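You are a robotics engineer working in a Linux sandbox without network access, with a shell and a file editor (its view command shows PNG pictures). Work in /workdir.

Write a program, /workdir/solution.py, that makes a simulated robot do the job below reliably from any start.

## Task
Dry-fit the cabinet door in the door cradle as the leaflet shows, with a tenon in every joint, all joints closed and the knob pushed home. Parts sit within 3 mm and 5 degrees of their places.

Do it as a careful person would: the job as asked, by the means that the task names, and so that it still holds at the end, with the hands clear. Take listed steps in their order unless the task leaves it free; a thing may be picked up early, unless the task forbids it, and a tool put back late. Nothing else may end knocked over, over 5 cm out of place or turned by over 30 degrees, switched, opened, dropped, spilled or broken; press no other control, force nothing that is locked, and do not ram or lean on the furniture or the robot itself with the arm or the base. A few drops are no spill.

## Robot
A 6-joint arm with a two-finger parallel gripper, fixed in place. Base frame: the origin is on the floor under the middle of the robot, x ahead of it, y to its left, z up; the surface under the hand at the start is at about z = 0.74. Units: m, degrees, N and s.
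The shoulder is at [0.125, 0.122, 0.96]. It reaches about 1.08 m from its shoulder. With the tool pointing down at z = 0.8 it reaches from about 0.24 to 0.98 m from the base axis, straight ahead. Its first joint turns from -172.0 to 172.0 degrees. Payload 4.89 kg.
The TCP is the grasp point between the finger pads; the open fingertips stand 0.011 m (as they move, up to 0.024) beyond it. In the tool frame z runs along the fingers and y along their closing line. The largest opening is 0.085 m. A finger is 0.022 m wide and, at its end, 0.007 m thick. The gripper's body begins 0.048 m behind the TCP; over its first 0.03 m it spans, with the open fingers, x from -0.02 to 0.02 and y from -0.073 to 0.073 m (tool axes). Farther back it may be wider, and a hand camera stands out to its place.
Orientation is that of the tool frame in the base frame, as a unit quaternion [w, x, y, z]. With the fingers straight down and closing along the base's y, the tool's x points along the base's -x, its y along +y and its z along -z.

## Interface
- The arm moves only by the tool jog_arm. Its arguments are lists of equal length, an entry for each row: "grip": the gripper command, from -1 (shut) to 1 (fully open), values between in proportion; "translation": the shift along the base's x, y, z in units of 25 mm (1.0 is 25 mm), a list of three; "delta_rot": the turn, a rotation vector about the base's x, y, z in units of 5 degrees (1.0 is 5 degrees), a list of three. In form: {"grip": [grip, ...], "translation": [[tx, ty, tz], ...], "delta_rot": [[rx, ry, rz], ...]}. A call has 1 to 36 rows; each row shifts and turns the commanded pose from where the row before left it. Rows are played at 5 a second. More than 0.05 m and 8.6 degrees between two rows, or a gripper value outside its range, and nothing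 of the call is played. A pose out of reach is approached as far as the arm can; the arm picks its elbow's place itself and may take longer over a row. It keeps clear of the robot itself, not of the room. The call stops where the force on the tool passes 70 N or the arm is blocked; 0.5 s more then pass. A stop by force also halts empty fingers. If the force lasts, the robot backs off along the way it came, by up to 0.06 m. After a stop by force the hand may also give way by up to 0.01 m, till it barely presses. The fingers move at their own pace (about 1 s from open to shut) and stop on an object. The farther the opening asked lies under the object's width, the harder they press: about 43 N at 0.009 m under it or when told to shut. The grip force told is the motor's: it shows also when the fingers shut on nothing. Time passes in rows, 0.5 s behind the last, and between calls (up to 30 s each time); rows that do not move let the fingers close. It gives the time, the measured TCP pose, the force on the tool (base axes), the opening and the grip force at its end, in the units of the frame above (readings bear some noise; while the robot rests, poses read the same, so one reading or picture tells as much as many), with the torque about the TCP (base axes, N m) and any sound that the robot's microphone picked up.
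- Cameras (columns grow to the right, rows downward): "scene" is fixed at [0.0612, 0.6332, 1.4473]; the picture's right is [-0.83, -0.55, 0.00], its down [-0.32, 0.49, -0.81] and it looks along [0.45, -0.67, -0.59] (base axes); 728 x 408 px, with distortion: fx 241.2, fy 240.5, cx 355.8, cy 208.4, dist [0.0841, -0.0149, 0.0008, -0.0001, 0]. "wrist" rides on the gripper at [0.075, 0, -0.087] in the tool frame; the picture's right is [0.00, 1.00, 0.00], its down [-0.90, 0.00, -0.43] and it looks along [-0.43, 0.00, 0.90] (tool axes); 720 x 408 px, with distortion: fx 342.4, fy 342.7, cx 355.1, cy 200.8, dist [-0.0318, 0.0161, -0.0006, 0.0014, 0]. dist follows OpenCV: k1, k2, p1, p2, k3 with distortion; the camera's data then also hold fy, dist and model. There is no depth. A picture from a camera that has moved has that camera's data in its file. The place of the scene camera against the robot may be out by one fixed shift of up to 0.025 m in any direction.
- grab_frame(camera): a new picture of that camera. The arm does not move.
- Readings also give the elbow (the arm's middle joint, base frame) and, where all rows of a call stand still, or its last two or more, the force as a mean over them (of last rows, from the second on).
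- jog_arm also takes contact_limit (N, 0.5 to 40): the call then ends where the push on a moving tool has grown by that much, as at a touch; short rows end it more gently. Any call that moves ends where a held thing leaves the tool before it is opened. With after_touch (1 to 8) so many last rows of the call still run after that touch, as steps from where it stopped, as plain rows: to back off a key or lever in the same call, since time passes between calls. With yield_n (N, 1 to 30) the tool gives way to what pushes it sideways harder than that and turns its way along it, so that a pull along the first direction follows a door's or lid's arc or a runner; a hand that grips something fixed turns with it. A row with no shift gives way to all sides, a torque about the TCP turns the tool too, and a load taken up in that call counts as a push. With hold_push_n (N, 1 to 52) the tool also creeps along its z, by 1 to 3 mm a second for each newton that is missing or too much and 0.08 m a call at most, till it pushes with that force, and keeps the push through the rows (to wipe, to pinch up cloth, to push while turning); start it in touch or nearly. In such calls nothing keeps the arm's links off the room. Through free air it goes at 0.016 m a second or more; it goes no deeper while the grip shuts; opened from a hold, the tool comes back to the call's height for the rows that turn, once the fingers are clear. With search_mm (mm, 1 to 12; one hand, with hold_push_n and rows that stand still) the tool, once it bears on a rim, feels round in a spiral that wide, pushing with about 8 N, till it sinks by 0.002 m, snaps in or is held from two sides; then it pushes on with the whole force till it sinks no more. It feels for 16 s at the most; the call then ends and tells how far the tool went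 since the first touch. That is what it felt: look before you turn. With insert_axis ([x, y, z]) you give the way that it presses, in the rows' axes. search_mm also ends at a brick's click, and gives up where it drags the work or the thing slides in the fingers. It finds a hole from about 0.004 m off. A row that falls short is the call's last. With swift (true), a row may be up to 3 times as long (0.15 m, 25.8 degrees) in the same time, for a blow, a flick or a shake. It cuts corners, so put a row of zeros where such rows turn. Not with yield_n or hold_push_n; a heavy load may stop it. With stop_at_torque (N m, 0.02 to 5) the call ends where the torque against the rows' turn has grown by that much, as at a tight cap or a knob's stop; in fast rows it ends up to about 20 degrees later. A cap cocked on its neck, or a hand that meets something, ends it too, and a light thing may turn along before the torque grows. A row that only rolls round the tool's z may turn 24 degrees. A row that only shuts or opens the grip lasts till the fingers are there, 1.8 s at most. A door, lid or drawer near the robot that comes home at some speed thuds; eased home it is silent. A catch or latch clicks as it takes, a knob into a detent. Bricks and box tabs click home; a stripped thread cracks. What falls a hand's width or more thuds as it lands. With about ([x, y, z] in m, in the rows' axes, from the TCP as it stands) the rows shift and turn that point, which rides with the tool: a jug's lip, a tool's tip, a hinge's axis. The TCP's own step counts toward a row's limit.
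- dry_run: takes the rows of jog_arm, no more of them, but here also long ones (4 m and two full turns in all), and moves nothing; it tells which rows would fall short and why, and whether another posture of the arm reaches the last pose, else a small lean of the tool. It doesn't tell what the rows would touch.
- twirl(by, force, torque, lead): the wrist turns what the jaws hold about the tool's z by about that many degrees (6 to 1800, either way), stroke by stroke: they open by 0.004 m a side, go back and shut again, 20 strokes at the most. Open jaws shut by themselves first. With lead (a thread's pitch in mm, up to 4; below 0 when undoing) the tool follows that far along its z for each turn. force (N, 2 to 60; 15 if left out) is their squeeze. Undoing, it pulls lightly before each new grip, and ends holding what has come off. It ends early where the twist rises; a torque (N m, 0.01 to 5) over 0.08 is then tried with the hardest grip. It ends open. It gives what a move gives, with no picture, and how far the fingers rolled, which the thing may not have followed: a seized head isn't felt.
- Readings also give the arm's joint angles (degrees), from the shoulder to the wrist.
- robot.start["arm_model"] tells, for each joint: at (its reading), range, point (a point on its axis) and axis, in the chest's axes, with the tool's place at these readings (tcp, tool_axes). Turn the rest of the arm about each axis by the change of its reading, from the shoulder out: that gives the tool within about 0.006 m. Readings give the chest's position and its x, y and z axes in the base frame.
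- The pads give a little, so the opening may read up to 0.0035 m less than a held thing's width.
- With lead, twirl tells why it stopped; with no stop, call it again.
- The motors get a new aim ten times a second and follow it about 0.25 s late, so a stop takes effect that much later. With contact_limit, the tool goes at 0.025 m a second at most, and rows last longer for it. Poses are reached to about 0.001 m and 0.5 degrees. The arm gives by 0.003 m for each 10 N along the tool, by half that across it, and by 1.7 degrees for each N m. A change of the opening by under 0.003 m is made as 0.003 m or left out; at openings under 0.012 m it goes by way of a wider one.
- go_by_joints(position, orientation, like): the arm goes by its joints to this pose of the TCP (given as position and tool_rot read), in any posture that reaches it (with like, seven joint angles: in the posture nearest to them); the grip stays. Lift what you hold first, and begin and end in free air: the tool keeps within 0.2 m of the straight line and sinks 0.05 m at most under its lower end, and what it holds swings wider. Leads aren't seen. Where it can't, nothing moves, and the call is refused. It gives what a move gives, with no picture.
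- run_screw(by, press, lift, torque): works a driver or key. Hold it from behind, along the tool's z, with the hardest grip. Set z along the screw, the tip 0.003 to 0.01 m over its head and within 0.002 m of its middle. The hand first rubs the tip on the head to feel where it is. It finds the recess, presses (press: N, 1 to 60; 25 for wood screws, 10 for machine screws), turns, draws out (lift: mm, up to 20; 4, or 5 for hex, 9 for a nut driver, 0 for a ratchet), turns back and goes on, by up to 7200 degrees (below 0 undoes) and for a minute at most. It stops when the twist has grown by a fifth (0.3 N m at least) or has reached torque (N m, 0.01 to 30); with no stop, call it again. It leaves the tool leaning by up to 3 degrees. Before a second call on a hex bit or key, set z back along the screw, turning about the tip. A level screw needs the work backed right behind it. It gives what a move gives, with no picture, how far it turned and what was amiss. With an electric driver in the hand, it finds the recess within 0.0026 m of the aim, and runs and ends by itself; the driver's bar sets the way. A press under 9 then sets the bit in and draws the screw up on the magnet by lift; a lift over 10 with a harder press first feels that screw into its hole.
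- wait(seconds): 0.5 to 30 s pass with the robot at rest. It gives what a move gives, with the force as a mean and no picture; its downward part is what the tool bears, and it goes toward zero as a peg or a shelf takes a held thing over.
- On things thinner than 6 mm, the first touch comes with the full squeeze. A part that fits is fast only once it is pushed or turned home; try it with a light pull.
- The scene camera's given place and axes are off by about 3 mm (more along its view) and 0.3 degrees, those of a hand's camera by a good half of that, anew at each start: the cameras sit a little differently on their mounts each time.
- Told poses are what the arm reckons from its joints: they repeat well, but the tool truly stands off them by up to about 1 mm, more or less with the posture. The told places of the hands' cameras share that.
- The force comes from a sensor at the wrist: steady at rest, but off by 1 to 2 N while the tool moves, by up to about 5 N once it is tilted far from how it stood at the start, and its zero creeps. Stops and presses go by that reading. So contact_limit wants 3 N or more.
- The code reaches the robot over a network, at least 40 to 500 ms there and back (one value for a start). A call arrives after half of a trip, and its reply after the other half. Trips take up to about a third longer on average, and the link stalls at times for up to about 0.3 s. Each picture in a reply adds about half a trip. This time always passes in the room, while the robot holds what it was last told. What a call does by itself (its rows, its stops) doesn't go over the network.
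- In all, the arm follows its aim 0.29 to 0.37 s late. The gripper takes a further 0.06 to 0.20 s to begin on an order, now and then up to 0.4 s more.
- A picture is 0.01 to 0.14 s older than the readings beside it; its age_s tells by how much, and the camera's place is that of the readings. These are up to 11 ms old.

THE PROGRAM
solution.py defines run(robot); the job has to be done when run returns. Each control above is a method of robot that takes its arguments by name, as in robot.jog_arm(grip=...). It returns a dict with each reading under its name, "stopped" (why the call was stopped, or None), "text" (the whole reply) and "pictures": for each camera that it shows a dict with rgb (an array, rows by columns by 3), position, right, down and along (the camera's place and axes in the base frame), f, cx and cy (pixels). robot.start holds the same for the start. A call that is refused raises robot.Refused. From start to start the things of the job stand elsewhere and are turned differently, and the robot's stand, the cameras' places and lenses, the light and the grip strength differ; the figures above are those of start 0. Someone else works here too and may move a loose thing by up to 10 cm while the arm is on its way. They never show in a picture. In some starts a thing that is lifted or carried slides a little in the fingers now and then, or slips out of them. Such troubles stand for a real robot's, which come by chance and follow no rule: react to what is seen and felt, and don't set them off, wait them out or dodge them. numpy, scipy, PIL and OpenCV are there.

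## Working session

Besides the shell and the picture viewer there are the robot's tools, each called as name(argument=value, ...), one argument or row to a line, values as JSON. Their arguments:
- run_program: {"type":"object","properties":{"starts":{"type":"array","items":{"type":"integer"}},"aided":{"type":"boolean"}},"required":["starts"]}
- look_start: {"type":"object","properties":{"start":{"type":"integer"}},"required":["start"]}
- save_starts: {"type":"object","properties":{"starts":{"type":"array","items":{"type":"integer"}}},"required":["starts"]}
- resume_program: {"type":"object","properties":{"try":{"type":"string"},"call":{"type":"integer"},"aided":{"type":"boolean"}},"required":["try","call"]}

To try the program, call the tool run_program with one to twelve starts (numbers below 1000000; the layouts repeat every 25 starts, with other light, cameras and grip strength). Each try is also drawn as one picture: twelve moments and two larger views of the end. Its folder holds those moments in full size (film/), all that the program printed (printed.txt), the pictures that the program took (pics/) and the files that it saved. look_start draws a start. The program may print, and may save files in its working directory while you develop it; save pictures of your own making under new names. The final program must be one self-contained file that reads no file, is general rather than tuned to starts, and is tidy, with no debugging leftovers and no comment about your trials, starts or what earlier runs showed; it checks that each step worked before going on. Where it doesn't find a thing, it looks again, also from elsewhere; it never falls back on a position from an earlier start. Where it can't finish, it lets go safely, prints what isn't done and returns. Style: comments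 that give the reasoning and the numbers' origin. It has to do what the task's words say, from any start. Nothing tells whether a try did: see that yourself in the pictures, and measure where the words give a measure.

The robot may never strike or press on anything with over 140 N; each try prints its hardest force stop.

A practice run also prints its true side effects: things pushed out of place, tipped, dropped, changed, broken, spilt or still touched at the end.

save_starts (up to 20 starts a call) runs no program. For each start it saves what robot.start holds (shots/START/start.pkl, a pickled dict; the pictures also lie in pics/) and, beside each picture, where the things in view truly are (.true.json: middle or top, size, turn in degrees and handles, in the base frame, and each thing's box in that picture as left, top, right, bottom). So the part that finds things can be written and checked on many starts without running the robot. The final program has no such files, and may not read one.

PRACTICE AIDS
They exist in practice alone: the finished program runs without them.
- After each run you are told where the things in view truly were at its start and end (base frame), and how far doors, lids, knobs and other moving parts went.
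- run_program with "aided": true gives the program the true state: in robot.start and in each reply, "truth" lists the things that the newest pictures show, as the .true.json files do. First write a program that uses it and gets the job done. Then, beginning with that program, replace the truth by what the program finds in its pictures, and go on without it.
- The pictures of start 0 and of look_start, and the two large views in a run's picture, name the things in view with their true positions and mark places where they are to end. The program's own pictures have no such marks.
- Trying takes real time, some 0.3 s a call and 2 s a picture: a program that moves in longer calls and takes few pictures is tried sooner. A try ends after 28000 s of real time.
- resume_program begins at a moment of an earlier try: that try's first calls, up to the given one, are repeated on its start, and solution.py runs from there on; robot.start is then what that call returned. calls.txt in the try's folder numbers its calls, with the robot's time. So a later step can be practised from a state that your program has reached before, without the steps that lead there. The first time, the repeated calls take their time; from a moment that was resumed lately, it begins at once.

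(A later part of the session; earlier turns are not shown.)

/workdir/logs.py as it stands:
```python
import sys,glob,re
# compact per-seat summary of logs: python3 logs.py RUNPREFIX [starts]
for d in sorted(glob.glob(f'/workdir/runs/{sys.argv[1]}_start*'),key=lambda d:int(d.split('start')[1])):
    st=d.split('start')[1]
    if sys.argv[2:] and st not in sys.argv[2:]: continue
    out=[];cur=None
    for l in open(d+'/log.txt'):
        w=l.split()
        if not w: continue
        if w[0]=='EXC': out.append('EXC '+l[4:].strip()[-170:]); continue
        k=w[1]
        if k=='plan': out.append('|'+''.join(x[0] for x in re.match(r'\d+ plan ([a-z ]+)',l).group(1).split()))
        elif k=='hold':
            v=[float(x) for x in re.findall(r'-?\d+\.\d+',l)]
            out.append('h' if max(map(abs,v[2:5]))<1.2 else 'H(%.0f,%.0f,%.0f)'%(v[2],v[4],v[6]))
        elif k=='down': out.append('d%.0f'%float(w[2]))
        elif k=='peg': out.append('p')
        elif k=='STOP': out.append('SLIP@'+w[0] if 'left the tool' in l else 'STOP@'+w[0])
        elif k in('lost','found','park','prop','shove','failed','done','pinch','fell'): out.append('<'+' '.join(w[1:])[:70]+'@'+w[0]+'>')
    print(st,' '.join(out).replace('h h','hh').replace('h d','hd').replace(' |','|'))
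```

run_program(
  starts=[26,28,29,30,31,33],
  aided=true,
)

```text
start 26: the program ran to its end; ended at 569 s after 427 calls; force stops 0; side effects: pd rail2 is still touched; picture: runs/023_start26/film.png
truly, at the start (base frame, m): plain door stile middle [0.738, -0.229, 0.762], turned -90.0 degrees; bored door stile middle [0.46, -0.276, 0.762], turned -102.0 degrees; door end rail middle [0.657, 0.015, 0.795], turned -173.0 degrees; beech tenon middle [0.654, -0.509, 0.772], turned -116.0 degrees; beech tenon middle [0.676, -0.59, 0.772], turned -116.0 degrees; twin-grooved rail middle [0.555, -0.143, 0.795], turned -124.0 degrees; beech tenon middle [0.626, -0.566, 0.772], turned -116.0 degrees; beech tenon middle [0.753, -0.557, 0.772], turned -116.0 degrees; door end rail middle [0.795, -0.172, 0.795], turned -115.0 degrees; beech tenon middle [0.704, -0.533, 0.772], turned -116.0 degrees; beech tenon middle [0.725, -0.614, 0.772], turned -116.0 degrees; walnut door panel middle [0.684, 0.128, 0.81], turned -84.0 degrees; walnut door panel middle [0.744, 0.134, 0.81], turned -84.0 degrees; walnut door knob middle [0.567, -0.312, 0.76], turned 148.0 degrees; rail stand middle [0.625, 0.121, 0.752], turned -84.0 degrees
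truly, at the end (base frame, m): plain door stile middle [0.66, -0.199, 0.774], turned -90.0 degrees; bored door stile middle [0.46, -0.276, 0.762], turned -102.0 degrees; door end rail middle [0.657, 0.015, 0.795], turned -173.0 degrees; beech tenon middle [0.675, -0.59, 0.772], turned -116.0 degrees; twin-grooved rail middle [0.555, -0.143, 0.795], turned -124.0 degrees; beech tenon middle [0.66, -0.199, 0.796], turned -90.0 degrees; beech tenon middle [0.753, -0.557, 0.772], turned -116.0 degrees; door end rail middle [0.66, -0.072, 0.878], turned -90.0 degrees; beech tenon middle [0.66, -0.326, 0.796], turned -90.0 degrees; beech tenon middle [0.725, -0.614, 0.772], turned -116.0 degrees; walnut door panel middle [0.684, 0.128, 0.81], turned -84.0 degrees; walnut door knob middle [0.567, -0.312, 0.76], turned 148.0 degrees; rail stand middle [0.625, 0.121, 0.752], turned -84.0 degrees; cabinet door leaflet middle [0.956, -0.246, 0.873], turned -89.0 degrees
EXC press_home:1442 < fill:1513 < run:1521 < run:1525 < run:1562 Missed('the first rail sticks 7 mm short of home')
cpu 20 seats 4

start 28: the program ran to its end; ended at 1140 s after 858 calls; force stops 0; side effects: none; picture: runs/023_start28/film.png
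truly, at the start (base frame, m): plain door stile middle [0.785, -0.103, 0.762], turned -86.0 degrees; bored door stile middle [0.642, -0.149, 0.762], turned -91.0 degrees; door end rail middle [0.765, 0.369, 0.795], turned -97.0 degrees; beech tenon middle [0.767, -0.369, 0.772], turned -75.0 degrees; beech tenon middle [0.837, -0.417, 0.772], turned -75.0 degrees; beech tenon middle [0.783, -0.431, 0.772], turned -75.0 degrees; beech tenon middle [0.873, -0.341, 0.772], turned -75.0 degrees; door end rail middle [0.679, 0.068, 0.795], turned -9.0 degrees; beech tenon middle [0.82, -0.355, 0.772], turned -75.0 degrees; beech tenon middle [0.89, -0.403, 0.772], turned -75.0 degrees; walnut door panel middle [0.869, 0.293, 0.81], turned -83.0 degrees; walnut door panel middle [0.929, 0.301, 0.81], turned -83.0 degrees; walnut door knob middle [0.723, -0.231, 0.76], turned 120.0 degrees
truly, at the end (base frame, m): plain door stile middle [0.861, -0.05, 0.774], turned -90.0 degrees; bored door stile middle [0.861, -0.05, 0.929], turned -90.0 degrees; door end rail middle [0.861, -0.177, 0.852], turned 90.0 degrees; twin-grooved rail middle [0.861, -0.05, 0.852], turned -90.0 degrees; door end rail middle [0.861, 0.077, 0.852], turned -89.0 degrees; walnut door panel middle [0.861, 0.014, 0.851], turned -90.0 degrees; walnut door panel middle [0.861, -0.113, 0.851], turned -90.0 degrees; walnut door knob middle [0.723, -0.231, 0.76], turned 120.0 degrees; tenon block middle [0.8, -0.393, 0.752], turned -75.0 degrees; cabinet door leaflet middle [1.133, 0.053, 0.873], turned -96.0 degrees; rail stand middle [0.81, 0.286, 0.752], turned -83.0 degrees
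EXC travel:963 < sight:1370 < fetch:1359 < fill:1505 < run:1521 < run:1525 Failed('there is no clear way for the arm')
cpu 24 seats 13

start 29: the program ran to its end; ended at 1279 s after 839 calls; force stops 0; side effects: none; picture: runs/023_start29/film.png
truly, at the start (base frame, m): plain door stile middle [0.633, -0.087, 0.762], turned 73.0 degrees; bored door stile middle [0.89, -0.211, 0.762], turned -84.0 degrees; door end rail middle [0.631, 0.132, 0.795], turned -78.0 degrees; beech tenon middle [0.657, -0.341, 0.772], turned -85.0 degrees; beech tenon middle [0.718, -0.4, 0.772], turned -85.0 degrees; twin-grooved rail middle [0.92, -0.018, 0.795], turned 19.0 degrees; beech tenon middle [0.663, -0.405, 0.772], turned -85.0 degrees; beech tenon middle [0.767, -0.331, 0.772], turned -85.0 degrees; door end rail middle [0.536, 0.14, 0.795], turned -3.0 degrees; beech tenon middle [0.712, -0.336, 0.772], turned -85.0 degrees; beech tenon middle [0.773, -0.395, 0.772], turned -85.0 degrees; walnut door panel middle [0.82, 0.263, 0.81], turned -69.0 degrees; walnut door panel middle [0.876, 0.284, 0.81], turned -69.0 degrees; walnut door knob middle [0.877, -0.472, 0.76], turned 149.0 degrees; tenon block middle [0.685, -0.371, 0.752], turned -85.0 degrees
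truly, at the end (base frame, m): plain door stile middle [0.76, -0.05, 0.774], turned 90.0 degrees; bored door stile middle [0.76, -0.05, 0.929], turned -90.0 degrees; door end rail middle [0.76, 0.078, 0.852], turned -89.0 degrees; twin-grooved rail middle [0.76, -0.05, 0.852], turned 90.0 degrees; door end rail middle [0.759, -0.177, 0.852], turned 90.0 degrees; walnut door panel middle [0.761, 0.014, 0.851], turned -90.0 degrees; walnut door panel middle [0.76, -0.113, 0.851], turned -90.0 degrees; walnut door knob middle [0.877, -0.472, 0.76], turned 149.0 degrees; tenon block middle [0.685, -0.371, 0.752], turned -85.0 degrees; rail stand middle [0.764, 0.242, 0.752], turned -69.0 degrees; cabinet door leaflet middle [1.065, -0.118, 0.873], turned -89.0 degrees
EXC travel:963 < sight:1370 < fetch:1359 < fill:1505 < run:1521 < run:1525 Failed('there is no clear way for the arm')
cpu 25 seats 13

start 30: the program ran to its end; ended at 1074 s after 719 calls; force stops 0; side effects: none; picture: runs/023_start30/film.png
truly, at the start (base frame, m): plain door stile middle [0.73, -0.156, 0.762], turned -84.0 degrees; bored door stile middle [0.653, -0.15, 0.762], turned -95.0 degrees; door end rail middle [0.655, 0.043, 0.795], turned 129.0 degrees; beech tenon middle [0.858, -0.342, 0.772], turned -83.0 degrees; beech tenon middle [0.921, -0.398, 0.772], turned -83.0 degrees; twin-grooved rail middle [0.947, 0.062, 0.795], turned -83.0 degrees; beech tenon middle [0.867, -0.405, 0.772], turned -83.0 degrees; beech tenon middle [0.968, -0.328, 0.772], turned -83.0 degrees; door end rail middle [0.761, 0.111, 0.795], turned 25.0 degrees; beech tenon middle [0.913, -0.335, 0.772], turned -83.0 degrees; beech tenon middle [0.976, -0.391, 0.772], turned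 -83.0 degrees; walnut door panel middle [0.895, 0.175, 0.81], turned -99.0 degrees; walnut door panel middle [0.954, 0.165, 0.81], turned -99.0 degrees; walnut door knob middle [0.662, -0.374, 0.76], turned 123.0 degrees
truly, at the end (base frame, m): plain door stile middle [0.859, -0.1, 0.774], turned -90.0 degrees; bored door stile middle [0.653, -0.15, 0.762], turned -95.0 degrees; door end rail middle [0.859, 0.026, 0.852], turned -90.0 degrees; beech tenon middle [0.859, 0.025, 0.906], turned -90.0 degrees; twin-grooved rail middle [0.86, -0.101, 0.852], turned -91.0 degrees; beech tenon middle [0.859, -0.101, 0.906], turned -91.0 degrees; door end rail middle [0.859, -0.228, 0.852], turned 91.0 degrees; beech tenon middle [0.976, -0.391, 0.772], turned -83.0 degrees; walnut door panel middle [0.86, -0.037, 0.851], turned -90.0 degrees; walnut door panel middle [0.859, -0.164, 0.851], turned 90.0 degrees; walnut door knob middle [0.662, -0.374, 0.76], turned 123.0 degrees; cabinet door leaflet middle [1.137, -0.14, 0.873], turned -92.0 degrees; tenon block middle [0.887, -0.37, 0.752], turned -83.0 degrees; rail stand middle [0.836, 0.184, 0.752], turned -99.0 degrees
EXC fetch:1357 < fill:1505 < run:1521 < run:1525 < run:1562 Failed('the last upper tenon cannot be reached')
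cpu 26 seats 11

start 31: the program ran to its end; ended at 368 s after 259 calls; force stops 0; side effects: none; picture: runs/023_start31/film.png
truly, at the start (base frame, m): plain door stile middle [0.654, 0.028, 0.762], turned -94.0 degrees; bored door stile middle [0.534, -0.025, 0.762], turned -88.0 degrees; door end rail middle [0.53, 0.316, 0.795], turned 177.0 degrees; beech tenon middle [0.796, -0.283, 0.772], turned -95.0 degrees; beech tenon middle [0.845, -0.352, 0.772], turned -95.0 degrees; twin-grooved rail middle [0.861, 0.133, 0.795], turned -148.0 degrees; beech tenon middle [0.79, -0.347, 0.772], turned -95.0 degrees; beech tenon middle [0.906, -0.294, 0.772], turned -95.0 degrees; door end rail middle [0.907, 0.283, 0.795], turned 54.0 degrees; beech tenon middle [0.851, -0.289, 0.772], turned -95.0 degrees; beech tenon middle [0.9, -0.358, 0.772], turned -95.0 degrees; walnut door panel middle [0.76, 0.3, 0.81], turned -90.0 degrees; walnut door panel middle [0.82, 0.3, 0.81], turned -90.0 degrees; walnut door knob middle [0.636, -0.343, 0.76], turned 137.0 degrees
truly, at the end (base frame, m): plain door stile middle [0.76, 0.0, 0.774], turned -90.0 degrees; bored door stile middle [0.534, -0.025, 0.762], turned -88.0 degrees; door end rail middle [0.53, 0.316, 0.795], turned 177.0 degrees; beech tenon middle [0.845, -0.352, 0.772], turned -95.0 degrees; beech tenon middle [0.79, -0.347, 0.772], turned -95.0 degrees; beech tenon middle [0.9, -0.358, 0.772], turned -95.0 degrees; walnut door knob middle [0.636, -0.343, 0.76], turned 137.0 degrees; tenon block middle [0.818, -0.318, 0.752], turned -95.0 degrees
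EXC take:1059 < fetch:1360 < fill:1505 < run:1521 < run:1525 < run:1562 Lost('the tenon is not where it was seen')
cpu 19 seats 2

start 33: the program ran to its end; ended at 849 s after 712 calls; force stops 0; side effects: none; picture: runs/023_start33/film.png
truly, at the start (base frame, m): plain door stile middle [0.698, -0.006, 0.762], turned 101.0 degrees; bored door stile middle [0.605, -0.127, 0.762], turned -85.0 degrees; door end rail middle [0.641, 0.172, 0.795], turned -174.0 degrees; beech tenon middle [0.79, -0.305, 0.772], turned -104.0 degrees; beech tenon middle [0.829, -0.38, 0.772], turned -104.0 degrees; twin-grooved rail middle [0.602, 0.114, 0.795], turned -59.0 degrees; beech tenon middle [0.775, -0.367, 0.772], turned -104.0 degrees; beech tenon middle [0.897, -0.331, 0.772], turned -104.0 degrees; door end rail middle [0.937, 0.105, 0.795], turned 49.0 degrees; beech tenon middle [0.844, -0.318, 0.772], turned -104.0 degrees; beech tenon middle [0.882, -0.393, 0.772], turned -104.0 degrees; walnut door panel middle [0.848, 0.3, 0.81], turned -90.0 degrees; walnut door panel middle [0.908, 0.3, 0.81], turned -90.0 degrees; walnut door knob middle [0.788, -0.513, 0.76], turned -23.0 degrees; rail stand middle [0.788, 0.3, 0.752], turned -90.0 degrees
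truly, at the end (base frame, m): plain door stile middle [0.81, -0.049, 0.774], turned 90.0 degrees; bored door stile middle [0.605, -0.127, 0.762], turned -85.0 degrees; door end rail middle [0.811, 0.078, 0.852], turned -89.0 degrees; twin-grooved rail middle [0.811, -0.048, 0.852], turned -91.0 degrees; beech tenon middle [0.811, -0.048, 0.906], turned -91.0 degrees; door end rail middle [0.81, -0.176, 0.852], turned 90.0 degrees; beech tenon middle [0.882, -0.393, 0.772], turned -104.0 degrees; walnut door panel middle [0.811, 0.015, 0.851], turned -90.0 degrees; walnut door panel middle [0.81, -0.112, 0.851], turned -90.0 degrees; walnut door knob middle [0.788, -0.513, 0.76], turned -23.0 degrees; tenon block middle [0.807, -0.342, 0.752], turned -104.0 degrees; cabinet door leaflet middle [1.068, -0.18, 0.873], turned -83.0 degrees
EXC check:1501 < fill:1515 < run:1521 < run:1525 < run:1562 Failed('the middle upper tenon does not sit in its place')
cpu 24 seats 10
```

```bash
cd /workdir; python3 logs.py 023
```

```text
26 |ps hd1|flt hd-1|mlt hd-1|llt H(-2,2,-1) hhd17 d-3|fr hd7 d7 d7 d7 d7 d7 d7 EXC press_home:1442 < fill:1513 < run:1521 < run:1525 < run:1562 Missed('the first rail sticks 7 mm short of home')
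28 |ps hd1|flt H(-1,1,-1) d-2|mlt hd-1|llt hd-1|fr hd-0|mr hd-0|lr hd0|fp hd-1|lp hd-0|fut hd-1|mut hd-0|lut H(-1,1,-1) d-3|bs hd0|k EXC travel:963 < sight:1370 < fetch:1359 < fill:1505 < run:1521 < run:1525 Failed('there is no clear way for the arm')
29 |ps hd1|flt hd-1|mlt H(-2,1,-1) d-2|llt hd-1|fr hd-5|mr hd1|lr hd1|fp hd-1|lp H(-1,8,0) d-1|fut hd-1|mut H(-2,1,-1) d-2|lut hd-0|bs hd1|k EXC travel:963 < sight:1370 < fetch:1359 < fill:1505 < run:1521 < run:1525 Failed('there is no clear way for the arm')
30 |ps hd1|flt hd-0|mlt hd-2|llt H(-2,2,-1) d-3|fr hd0|mr hd0|lr hd0|fp hd-1|lp hd-1|fut H(-1,3,-1) d-3|mut hd0|luti EXC fetch:1357 < fill:1505 < run:1521 < run:1525 < run:1562 Failed('the last upper tenon cannot be reached')
31 |ps hhd1|flt hd-1|mlt EXC take:1059 < fetch:1360 < fill:1505 < run:1521 < run:1525 < run:1562 Lost('the tenon is not where it was seen')
33 |ps hd1|flt hd-2|mlt hd-1|llt hd-1|fr hd0|mr hd1|lr hd-0|fp hd0|lp hd-1|fut H(-1,2,-1) d-2|mut hd0 EXC check:1501 < fill:1515 < run:1521 < run:1525 < run:1562 Failed('the middle upper tenon does not sit in its place')
```

```bash
cd /workdir && ls && cat build.sh && wc -l src/* && cat src/a_geometry.py src/b_shapes.py
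```

```text
P0.pkl
__pycache__
build.sh
cal.py
dev.py
g1.py
g2.py
g3.py
g4.py
geo.py
knob.py
lay.py
lib0.py
lib1.py
logs.py
main.py
mont.py
pics
rec.py
runs
shots
solution.py
src
start0
summ.py
t1.py
t2.py
t3.py
t4.py
#!/bin/bash
cd /workdir
if [ "$1" = final ]; then cat src/[a-y]_*.py | grep -v '^ *note(' > solution.py; else cat src/[a-z]_*.py $1 > solution.py; fi
python3 -m py_compile solution.py
  121 src/a_geometry.py
  222 src/b_shapes.py
  263 src/c_vision.py
   97 src/d_search.py
  143 src/e_arm.py
  268 src/f_hand.py
  411 src/g_job.py
   42 src/z_debug.py
 1567 total
"""Dry-fit the cabinet door in its cradle, in the order of the leaflet.

The program keeps a model of every thing on the bench and fits the models' edges to the pictures
of the wrist camera.  Each part is looked at just before it is taken, again in the hand and again
where it was put.  Lengths are in mm and angles in degrees; a pose is a 4 x 4 matrix.
"""
import itertools

import cv2
import numpy as np
from numpy.linalg import inv, norm
from scipy import fft
from scipy.spatial.transform import Rotation

TABLE = 740.0
X, Y, Z = np.eye(3)
UPRIGHT = np.eye(4)


class Failed(Exception):
    """A step did not work; the text tells what was seen or felt."""


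# ---------------------------------------------------------------------------------------------
# Poses and boxes
# ---------------------------------------------------------------------------------------------

def shift(x=0.0, y=0.0, z=0.0):
    pose = np.eye(4)
    pose[:3, 3] = x, y, z
    return pose


def turn(x=0.0, y=0.0, z=0.0):
    """The pose that turns by this rotation vector."""
    pose = np.eye(4)
    pose[:3, :3] = cv2.Rodrigues(np.radians([x, y, z]))[0]
    return pose


def apply(pose, points):
    return np.asarray(points) @ pose[:3, :3].T + pose[:3, 3]


def rotation_between(a, b):
    """The rotation vector, in base axes, that turns pose a into pose b."""
    return Rotation.from_matrix(b[:3, :3] @ a[:3, :3].T).as_rotvec(degrees=True)


def nudged(pose, step):
    """The pose after a shift (step[:3]) and a turn about its origin (step[3:]), in base axes."""
    result = turn(*step[3:]) @ pose
    result[:3, 3] = pose[:3, 3] + step[:3]
    return result


def between(a, b, share):
    return nudged(a, share * np.r_[b[:3, 3] - a[:3, 3], rotation_between(a, b)])


def heading(pose):
    return np.degrees(np.arctan2(pose[1, 0], pose[0, 0]))


def unit(vectors):
    return vectors / np.maximum(norm(vectors, axis=-1, keepdims=True), 1e-9)


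def box(x0, x1, y0, y1, z0, z1):
    """A box is the matrix that maps the cube from -1 to 1 onto it, so a pose can multiply it."""
    scale = np.diag([abs(x1 - x0) / 2, abs(y1 - y0) / 2, abs(z1 - z0) / 2, 1])
    return shift((x0 + x1) / 2, (y0 + y1) / 2, (z0 + z1) / 2) @ scale


def rod(a, b, across, half_width, half_depth, overhang=0.0):
    """The box along the line from a to b whose width lies in the direction `across`."""
    along = unit(b - a)
    result = shift(*(a + b) / 2)
    result[:3, :3] = np.c_[along * (norm(b - a) / 2 + overhang), across * half_width,
                           np.cross(along, across) * half_depth]
    return result


def grown(boxes, margin):
    result = np.array(boxes)
    result[..., :3, :3] *= 1 + margin / norm(result[..., :3, :3], axis=-2, keepdims=True)
    return result


def corners(boxes):
    cube = np.array([(*signs, 1) for signs in itertools.product((-1, 1), repeat=3)])
    return (boxes @ cube.T)[..., :3, :].swapaxes(-1, -2).reshape(-1, 3)


def clearance(these, those, enough=40.0):
    """The least gap between two sets of boxes (below 0: overlap), by separating axes."""
    extent_a, extent_b = abs(these[:, :3, :3]).sum(2), abs(those[:, :3, :3]).sum(2)
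    apart = abs(these[:, None, :3, 3] - those[:, :3, 3]) - extent_a[:, None] - extent_b
    i, j = np.nonzero(apart.max(2) < enough)
    if len(i) == 0:
        return enough
    a, b = these[i, :3, :3], those[j, :3, :3]
    edges_a, edges_b = unit(a.swapaxes(1, 2)), unit(b.swapaxes(1, 2))
    crossed = np.cross(edges_a[:, :, None], edges_b[:, None]).reshape(-1, 9, 3)
    # Parallel edges span no axis; the small term puts a harmless one in its place.
    axes = unit(np.concatenate([edges_a, edges_b, crossed + 1e-6 * Z], axis=1))
    offset = (these[i, :3, 3] - those[j, :3, 3])[..., None]
    gaps = abs(axes @ offset)[..., 0] - abs(axes @ a).sum(2) - abs(axes @ b).sum(2)
    return min(enough, gaps.max(1).min())


def hidden(points, eye, boxes):
    """Which of the points lie behind (or in) one of the boxes, seen from the eye."""
    into = inv(boxes)
    start = (into[:, :3, :3] @ eye + into[:, :3, 3])[:, None]
    ray = (points - eye) @ into[:, :3, :3].swapaxes(1, 2) + 1e-12
    near, far = (-1 - start) / ray, (1 - start) / ray
    enter, leave = np.minimum(near, far).max(2), np.maximum(near, far).min(2)
    return ((enter < leave) & (enter < 1) & (leave > 0)).any(0)


# ---------------------------------------------------------------------------------------------
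# The things' shapes, measured from close pictures.  A part's origin is its middle; as it stands
# in the door, its x runs along the door, its y through the door and its z up.
# ---------------------------------------------------------------------------------------------

MORTISES = (-127.0, 0.0, 127.0)  # along a stile
MORTISE_DEPTH = 20.5
GROOVE_DEPTH = 8.0
BORE_HEIGHT = 8.5                # over the bored stile's middle, in its -y face
CRADLE_FLOOR = 12.0              # over the table
SOCKETS = [(x, y) for y in (-25, 30, 85) for x in (-32, 32)]  # of the tenon block
SLOTS = (60, 120)                # of the stand, along its y
SHEET = turn(x=-27) @ shift(z=148.5) @ turn(x=90)  # the leaflet's face
NO_EDGES = np.empty((0, 12))


def line(a, b, faces, spacing):
    """Samples of a straight edge: point, direction and the normals of the faces that show it."""
    a, b = np.array(a, float), np.array(b, float)
    length = norm(b - a)
    count = max(2, round(length / spacing))
    margin = min(1.5, length / 4)  # the blur rounds the corners
    points = a + np.linspace(margin, length - margin, count)[:, None] * unit(b - a)
    return np.c_[points, np.tile(np.r_[unit(b - a), faces[0], faces[-1]], (count, 1))]


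def box_edges(solid, spacing):
    edges = []
    for along, i, j in ((0, 1, 2), (1, 2, 0), (2, 0, 1)):
        for s, t in itertools.product((-1, 1), repeat=2):
            faces = s * np.eye(3)[i], t * np.eye(3)[j]
            ends = [apply(solid, faces[0] + faces[1] + e * np.eye(3)[along]) for e in (-1, 1)]
            edges.append(line(*ends, faces, spacing))
    return np.vstack(edges)


def moved_edges(pose, edges):
    result = (edges.reshape(-1, 4, 3) @ pose[:3, :3].T).reshape(-1, 12)
    result[:, :3] += pose[:3, 3]
    return result


def rectangle(face, length, width, spacing):
    """The rim of a square-cornered hole round the origin of `face`, whose z is the normal."""
    ring = [(length * x / 2, width * y / 2, 0) for x, y in ((1, 1), (-1, 1), (-1, -1), (1, -1))]
    sides = [line(a, b, [Z], spacing) for a, b in zip(ring, np.roll(ring, 1, axis=0))]
    return moved_edges(face, np.vstack(sides))


def oval(face, length, width):
    """The rim of a round-ended hole; a circle where length and width are the same."""
    radius, half = width / 2, (length - width) / 2
    edges = []
    for angle in np.radians(np.arange(11.25, 360, 22.5)):
        c, s = np.cos(angle), np.sin(angle)
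        edges.append([np.r_[np.sign(c) * half + radius * c, radius * s, 0, -s, c, 0, Z, Z]])
    if half > 0:
        edges += [line((-half, y, 0), (half, y, 0), [Z], 3) for y in (-radius, radius)]
    return moved_edges(face, np.vstack(edges))


def turned_solid(profile, half_length=0.0):
    """Surface points of a convex turned body, given as (radius, z), drawn out along x."""
    angles = np.radians(np.arange(3.75, 360, 7.5))
    c, s = np.cos(angles), np.sin(angles)
    return np.vstack([np.c_[np.sign(c) * half_length + r * c, r * s, z + 0 * c]
                      for r, z in profile])


class Shape:
    """Boxes (they hide things and are kept clear of), sharp edges and rounded convex bodies."""

    def __init__(self, name, boxes, edges, bodies=(), symmetries=()):
        self.name = name
        self.boxes = np.array(boxes)
        self.edges = np.vstack(edges)
        self.bodies = bodies
        self.symmetries = [np.eye(4), *symmetries]
        self.half = corners(self.boxes).max(0)


HALF_TURNS = [turn(z=180), turn(x=180), turn(y=180)]


def stile_shape(name, bored):
    solid = box(-150, 150, -10, 10, -22.5, 22.5)
    face = turn(x=180 * bored) @ shift(z=22.5)
    edges = [box_edges(solid, 5)]
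    edges += [oval(face @ shift(x), 22.8, 8.8) for x in MORTISES]
    edges += [rectangle(face @ shift(x), 97, 7, 5) for x in (-63.5, 63.5)]
    if bored:
        edges.append(oval(shift(0, -10, BORE_HEIGHT) @ turn(x=90), 10, 10))
    return Shape(name, [solid], edges, symmetries=[] if bored else HALF_TURNS[:1])


def rail_shape(name, grooves, symmetries):
    solid = box(-23, 23, -10, 10, -55, 55)
    edges = [box_edges(solid, 3.5)]
    for side in grooves:
        edges[0] = edges[0][(side * edges[0][:, 0] < 22.9) | (abs(edges[0][:, 1]) > 4.5)]
        rim, floor = side * 23, side * (23 - GROOVE_DEPTH)
        edges += [line((rim, y, -55), (rim, y, 55), [side * X], 6) for y in (-3.5, 3.5)]
        for end in (-1, 1):
            z = 55 * end
            edges += [line((rim, y, z), (floor, y, z), [end * Z], 2.5) for y in (-3.5, 3.5)]
            edges.append(line((floor, -3.5, z), (floor, 3.5, z), [end * Z], 2))
    edges += [oval(turn(x=flip) @ shift(z=55), 22.8, 8.8) for flip in (0, 180)]
    return Shape(name, [solid], edges, symmetries=symmetries)


def tenon_shape():
    """Of the 1 mm chamfer at each end, it is the rim towards the sides that shows."""
    rim = oval(shift(z=19), 22, 8)
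    outward = unit(rim[:, :3] * (1, 1, 0) - np.clip(rim[:, :1], -7, 7) * X)
    rim[:, 6:9] = rim[:, 9:] = outward
    body = turned_solid([(3, -20), (4, -19), (4, 19), (3, 20)], half_length=7)
    return Shape("tenon", [box(-11, 11, -4, 4, -20, 20)], [rim, moved_edges(turn(x=180), rim)],
                 [body], HALF_TURNS)


def panel_shape():
    solid = box(-47.5, 47.5, -3, 3, -62, 62)
    return Shape("panel", [solid], [box_edges(solid, 4)], symmetries=HALF_TURNS)


def knob_shape():
    """The knob stands on its peg: 14 mm of peg, then the collar, the neck and the head."""
    profiles = ([(3.9, -20), (4.55, -19.3), (4.55, -6)],
                [(8.7, -6.2), (8.7, -3.6), (6.4, -1)],
                [(6.4, -1), (6.4, 5)],
                [(6.4, 4), (11.4, 7.1), (13.8, 9.1), (13.8, 16.6), (7, 19.5), (0.1, 20)])
    boxes = [box(-5, 5, -5, 5, -20, -6), box(-9, 9, -9, 9, -6, 6), box(-14, 14, -14, 14, 6, 20)]
    return Shape("knob", boxes, [NO_EDGES], [turned_solid(p) for p in profiles],
                 [turn(z=angle) for angle in range(30, 360, 30)])


def cradle_shape():
    """The origin is on the table; the side marked KNOB SIDE is -y."""
    plate, top = box(-180, 180, -55, 55, 0, CRADLE_FLOOR), 34
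    boxes, edges = [plate], [box_edges(plate, 8)]
    outline = [(105, -34), (171.5, -34), (171.5, 34), (105, 34),
               (105, 11), (151, 11), (151, -11), (105, -11)]
    for end in (np.eye(4), turn(z=180)):
        boxes += [end @ box(*plan, CRADLE_FLOOR, top)
                  for plan in ((105, 171.5, -34, -11), (105, 171.5, 11, 34), (151, 171.5, -11, 11))]
        edges += [moved_edges(end, line((*a, top), (*b, top), [Z], 3.5))
                  for a, b in zip(outline, np.roll(outline, 1, axis=0))]
    return Shape("cradle", boxes, edges)


def block_shape():
    solid = box(-60, 60, -110, 110, -12, 12)
    return Shape("tenon block", [solid], [box_edges(solid, 6), oval(shift(0, -80, 12), 11, 11)])


def stand_shape():
    solid = box(-60, 60, -145, 145, -12, 12)
    pockets = [rectangle(shift(0, y, 12), 48, 22, 6) for y in (0, -60, -120)]
    return Shape("stand", [solid], [box_edges(solid, 7), *pockets])


def leaflet_shape():
    """An A3 card that leans back on a prop; the origin is the middle of its front lower edge."""
    boxes = [SHEET @ box(-215, 215, -148.5, 153, -8, 2), box(-210, 210, 75, 195, 0, 135)]
    return Shape("leaflet", boxes, [NO_EDGES])


PLAIN_STILE = stile_shape("plain stile", bored=False)
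BORED_STILE = stile_shape("bored stile", bored=True)
END_RAIL = rail_shape("end rail", [1], [turn(x=180)])
TWIN_RAIL = rail_shape("twin-grooved rail", [-1, 1], HALF_TURNS)
TENON, PANEL, KNOB = tenon_shape(), panel_shape(), knob_shape()
CRADLE, BLOCK, STAND, LEAFLET = cradle_shape(), block_shape(), stand_shape(), leaflet_shape()


class Thing:
    def __init__(self, shape, pose):
        self.shape = shape
        self.pose = pose

    @property
    def place(self):
        return self.pose[:3, 3]

    @property
    def boxes(self):
        return self.pose @ self.shape.boxes


def boxes_of(things, without=()):
    return np.concatenate([np.empty((0, 4, 4))] + [t.boxes for t in things if t not in without])


# The wrist camera's nominal place in the tool frame, from the robot's description.
CAMERA = shift(75, 0, -87.2) @ turn(y=-25.5) @ turn(z=90)
DOWN = turn(y=180)  # the tool pointing down, its camera on the -x side


def fingertip(opening):
    """How far the fingertips stand beyond the TCP: they swing on links of 57 mm, 11 to 24 mm."""
    return np.sqrt(57.0 ** 2 - (opening / 2 - 6) ** 2) - 33


def finger_boxes(opening):
    """Both fingers in the tool frame: pad, its back, and the inner and outer links."""
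    y, tip = opening / 2, fingertip(opening)
    finger = np.array([
        box(-11, 11, y, y + 7.5, tip - 38, tip),
        box(-8, 8, y + 7, y + 14, tip - 38, tip - 9),
        box(-14, 14, y + 2, y + 32, tip - 57, tip - 37),
        rod(np.array([0, y + 7.5, tip - 44]), np.array([0, 13, -77]), X, 20, 6, 6),
        rod(np.array([0, y + 25.5, tip - 51]), np.array([0, 55 + y / 6, -64 - y / 2]), X, 11, 7, 7)])
    return np.concatenate([finger, turn(z=180) @ finger])


def hand_boxes(opening):
    """The fingers, the palm with its links, the gripper's base, the camera and its bracket."""
    body = [box(-20, 20, -62, 62, -95, -62), box(-40, 40, -42, 42, -190, -72),
            CAMERA @ box(-24, 24, -24, 24, -30, 4), box(30, 85, -10, 10, -135, -100)]
    return np.concatenate([finger_boxes(opening), body])
```

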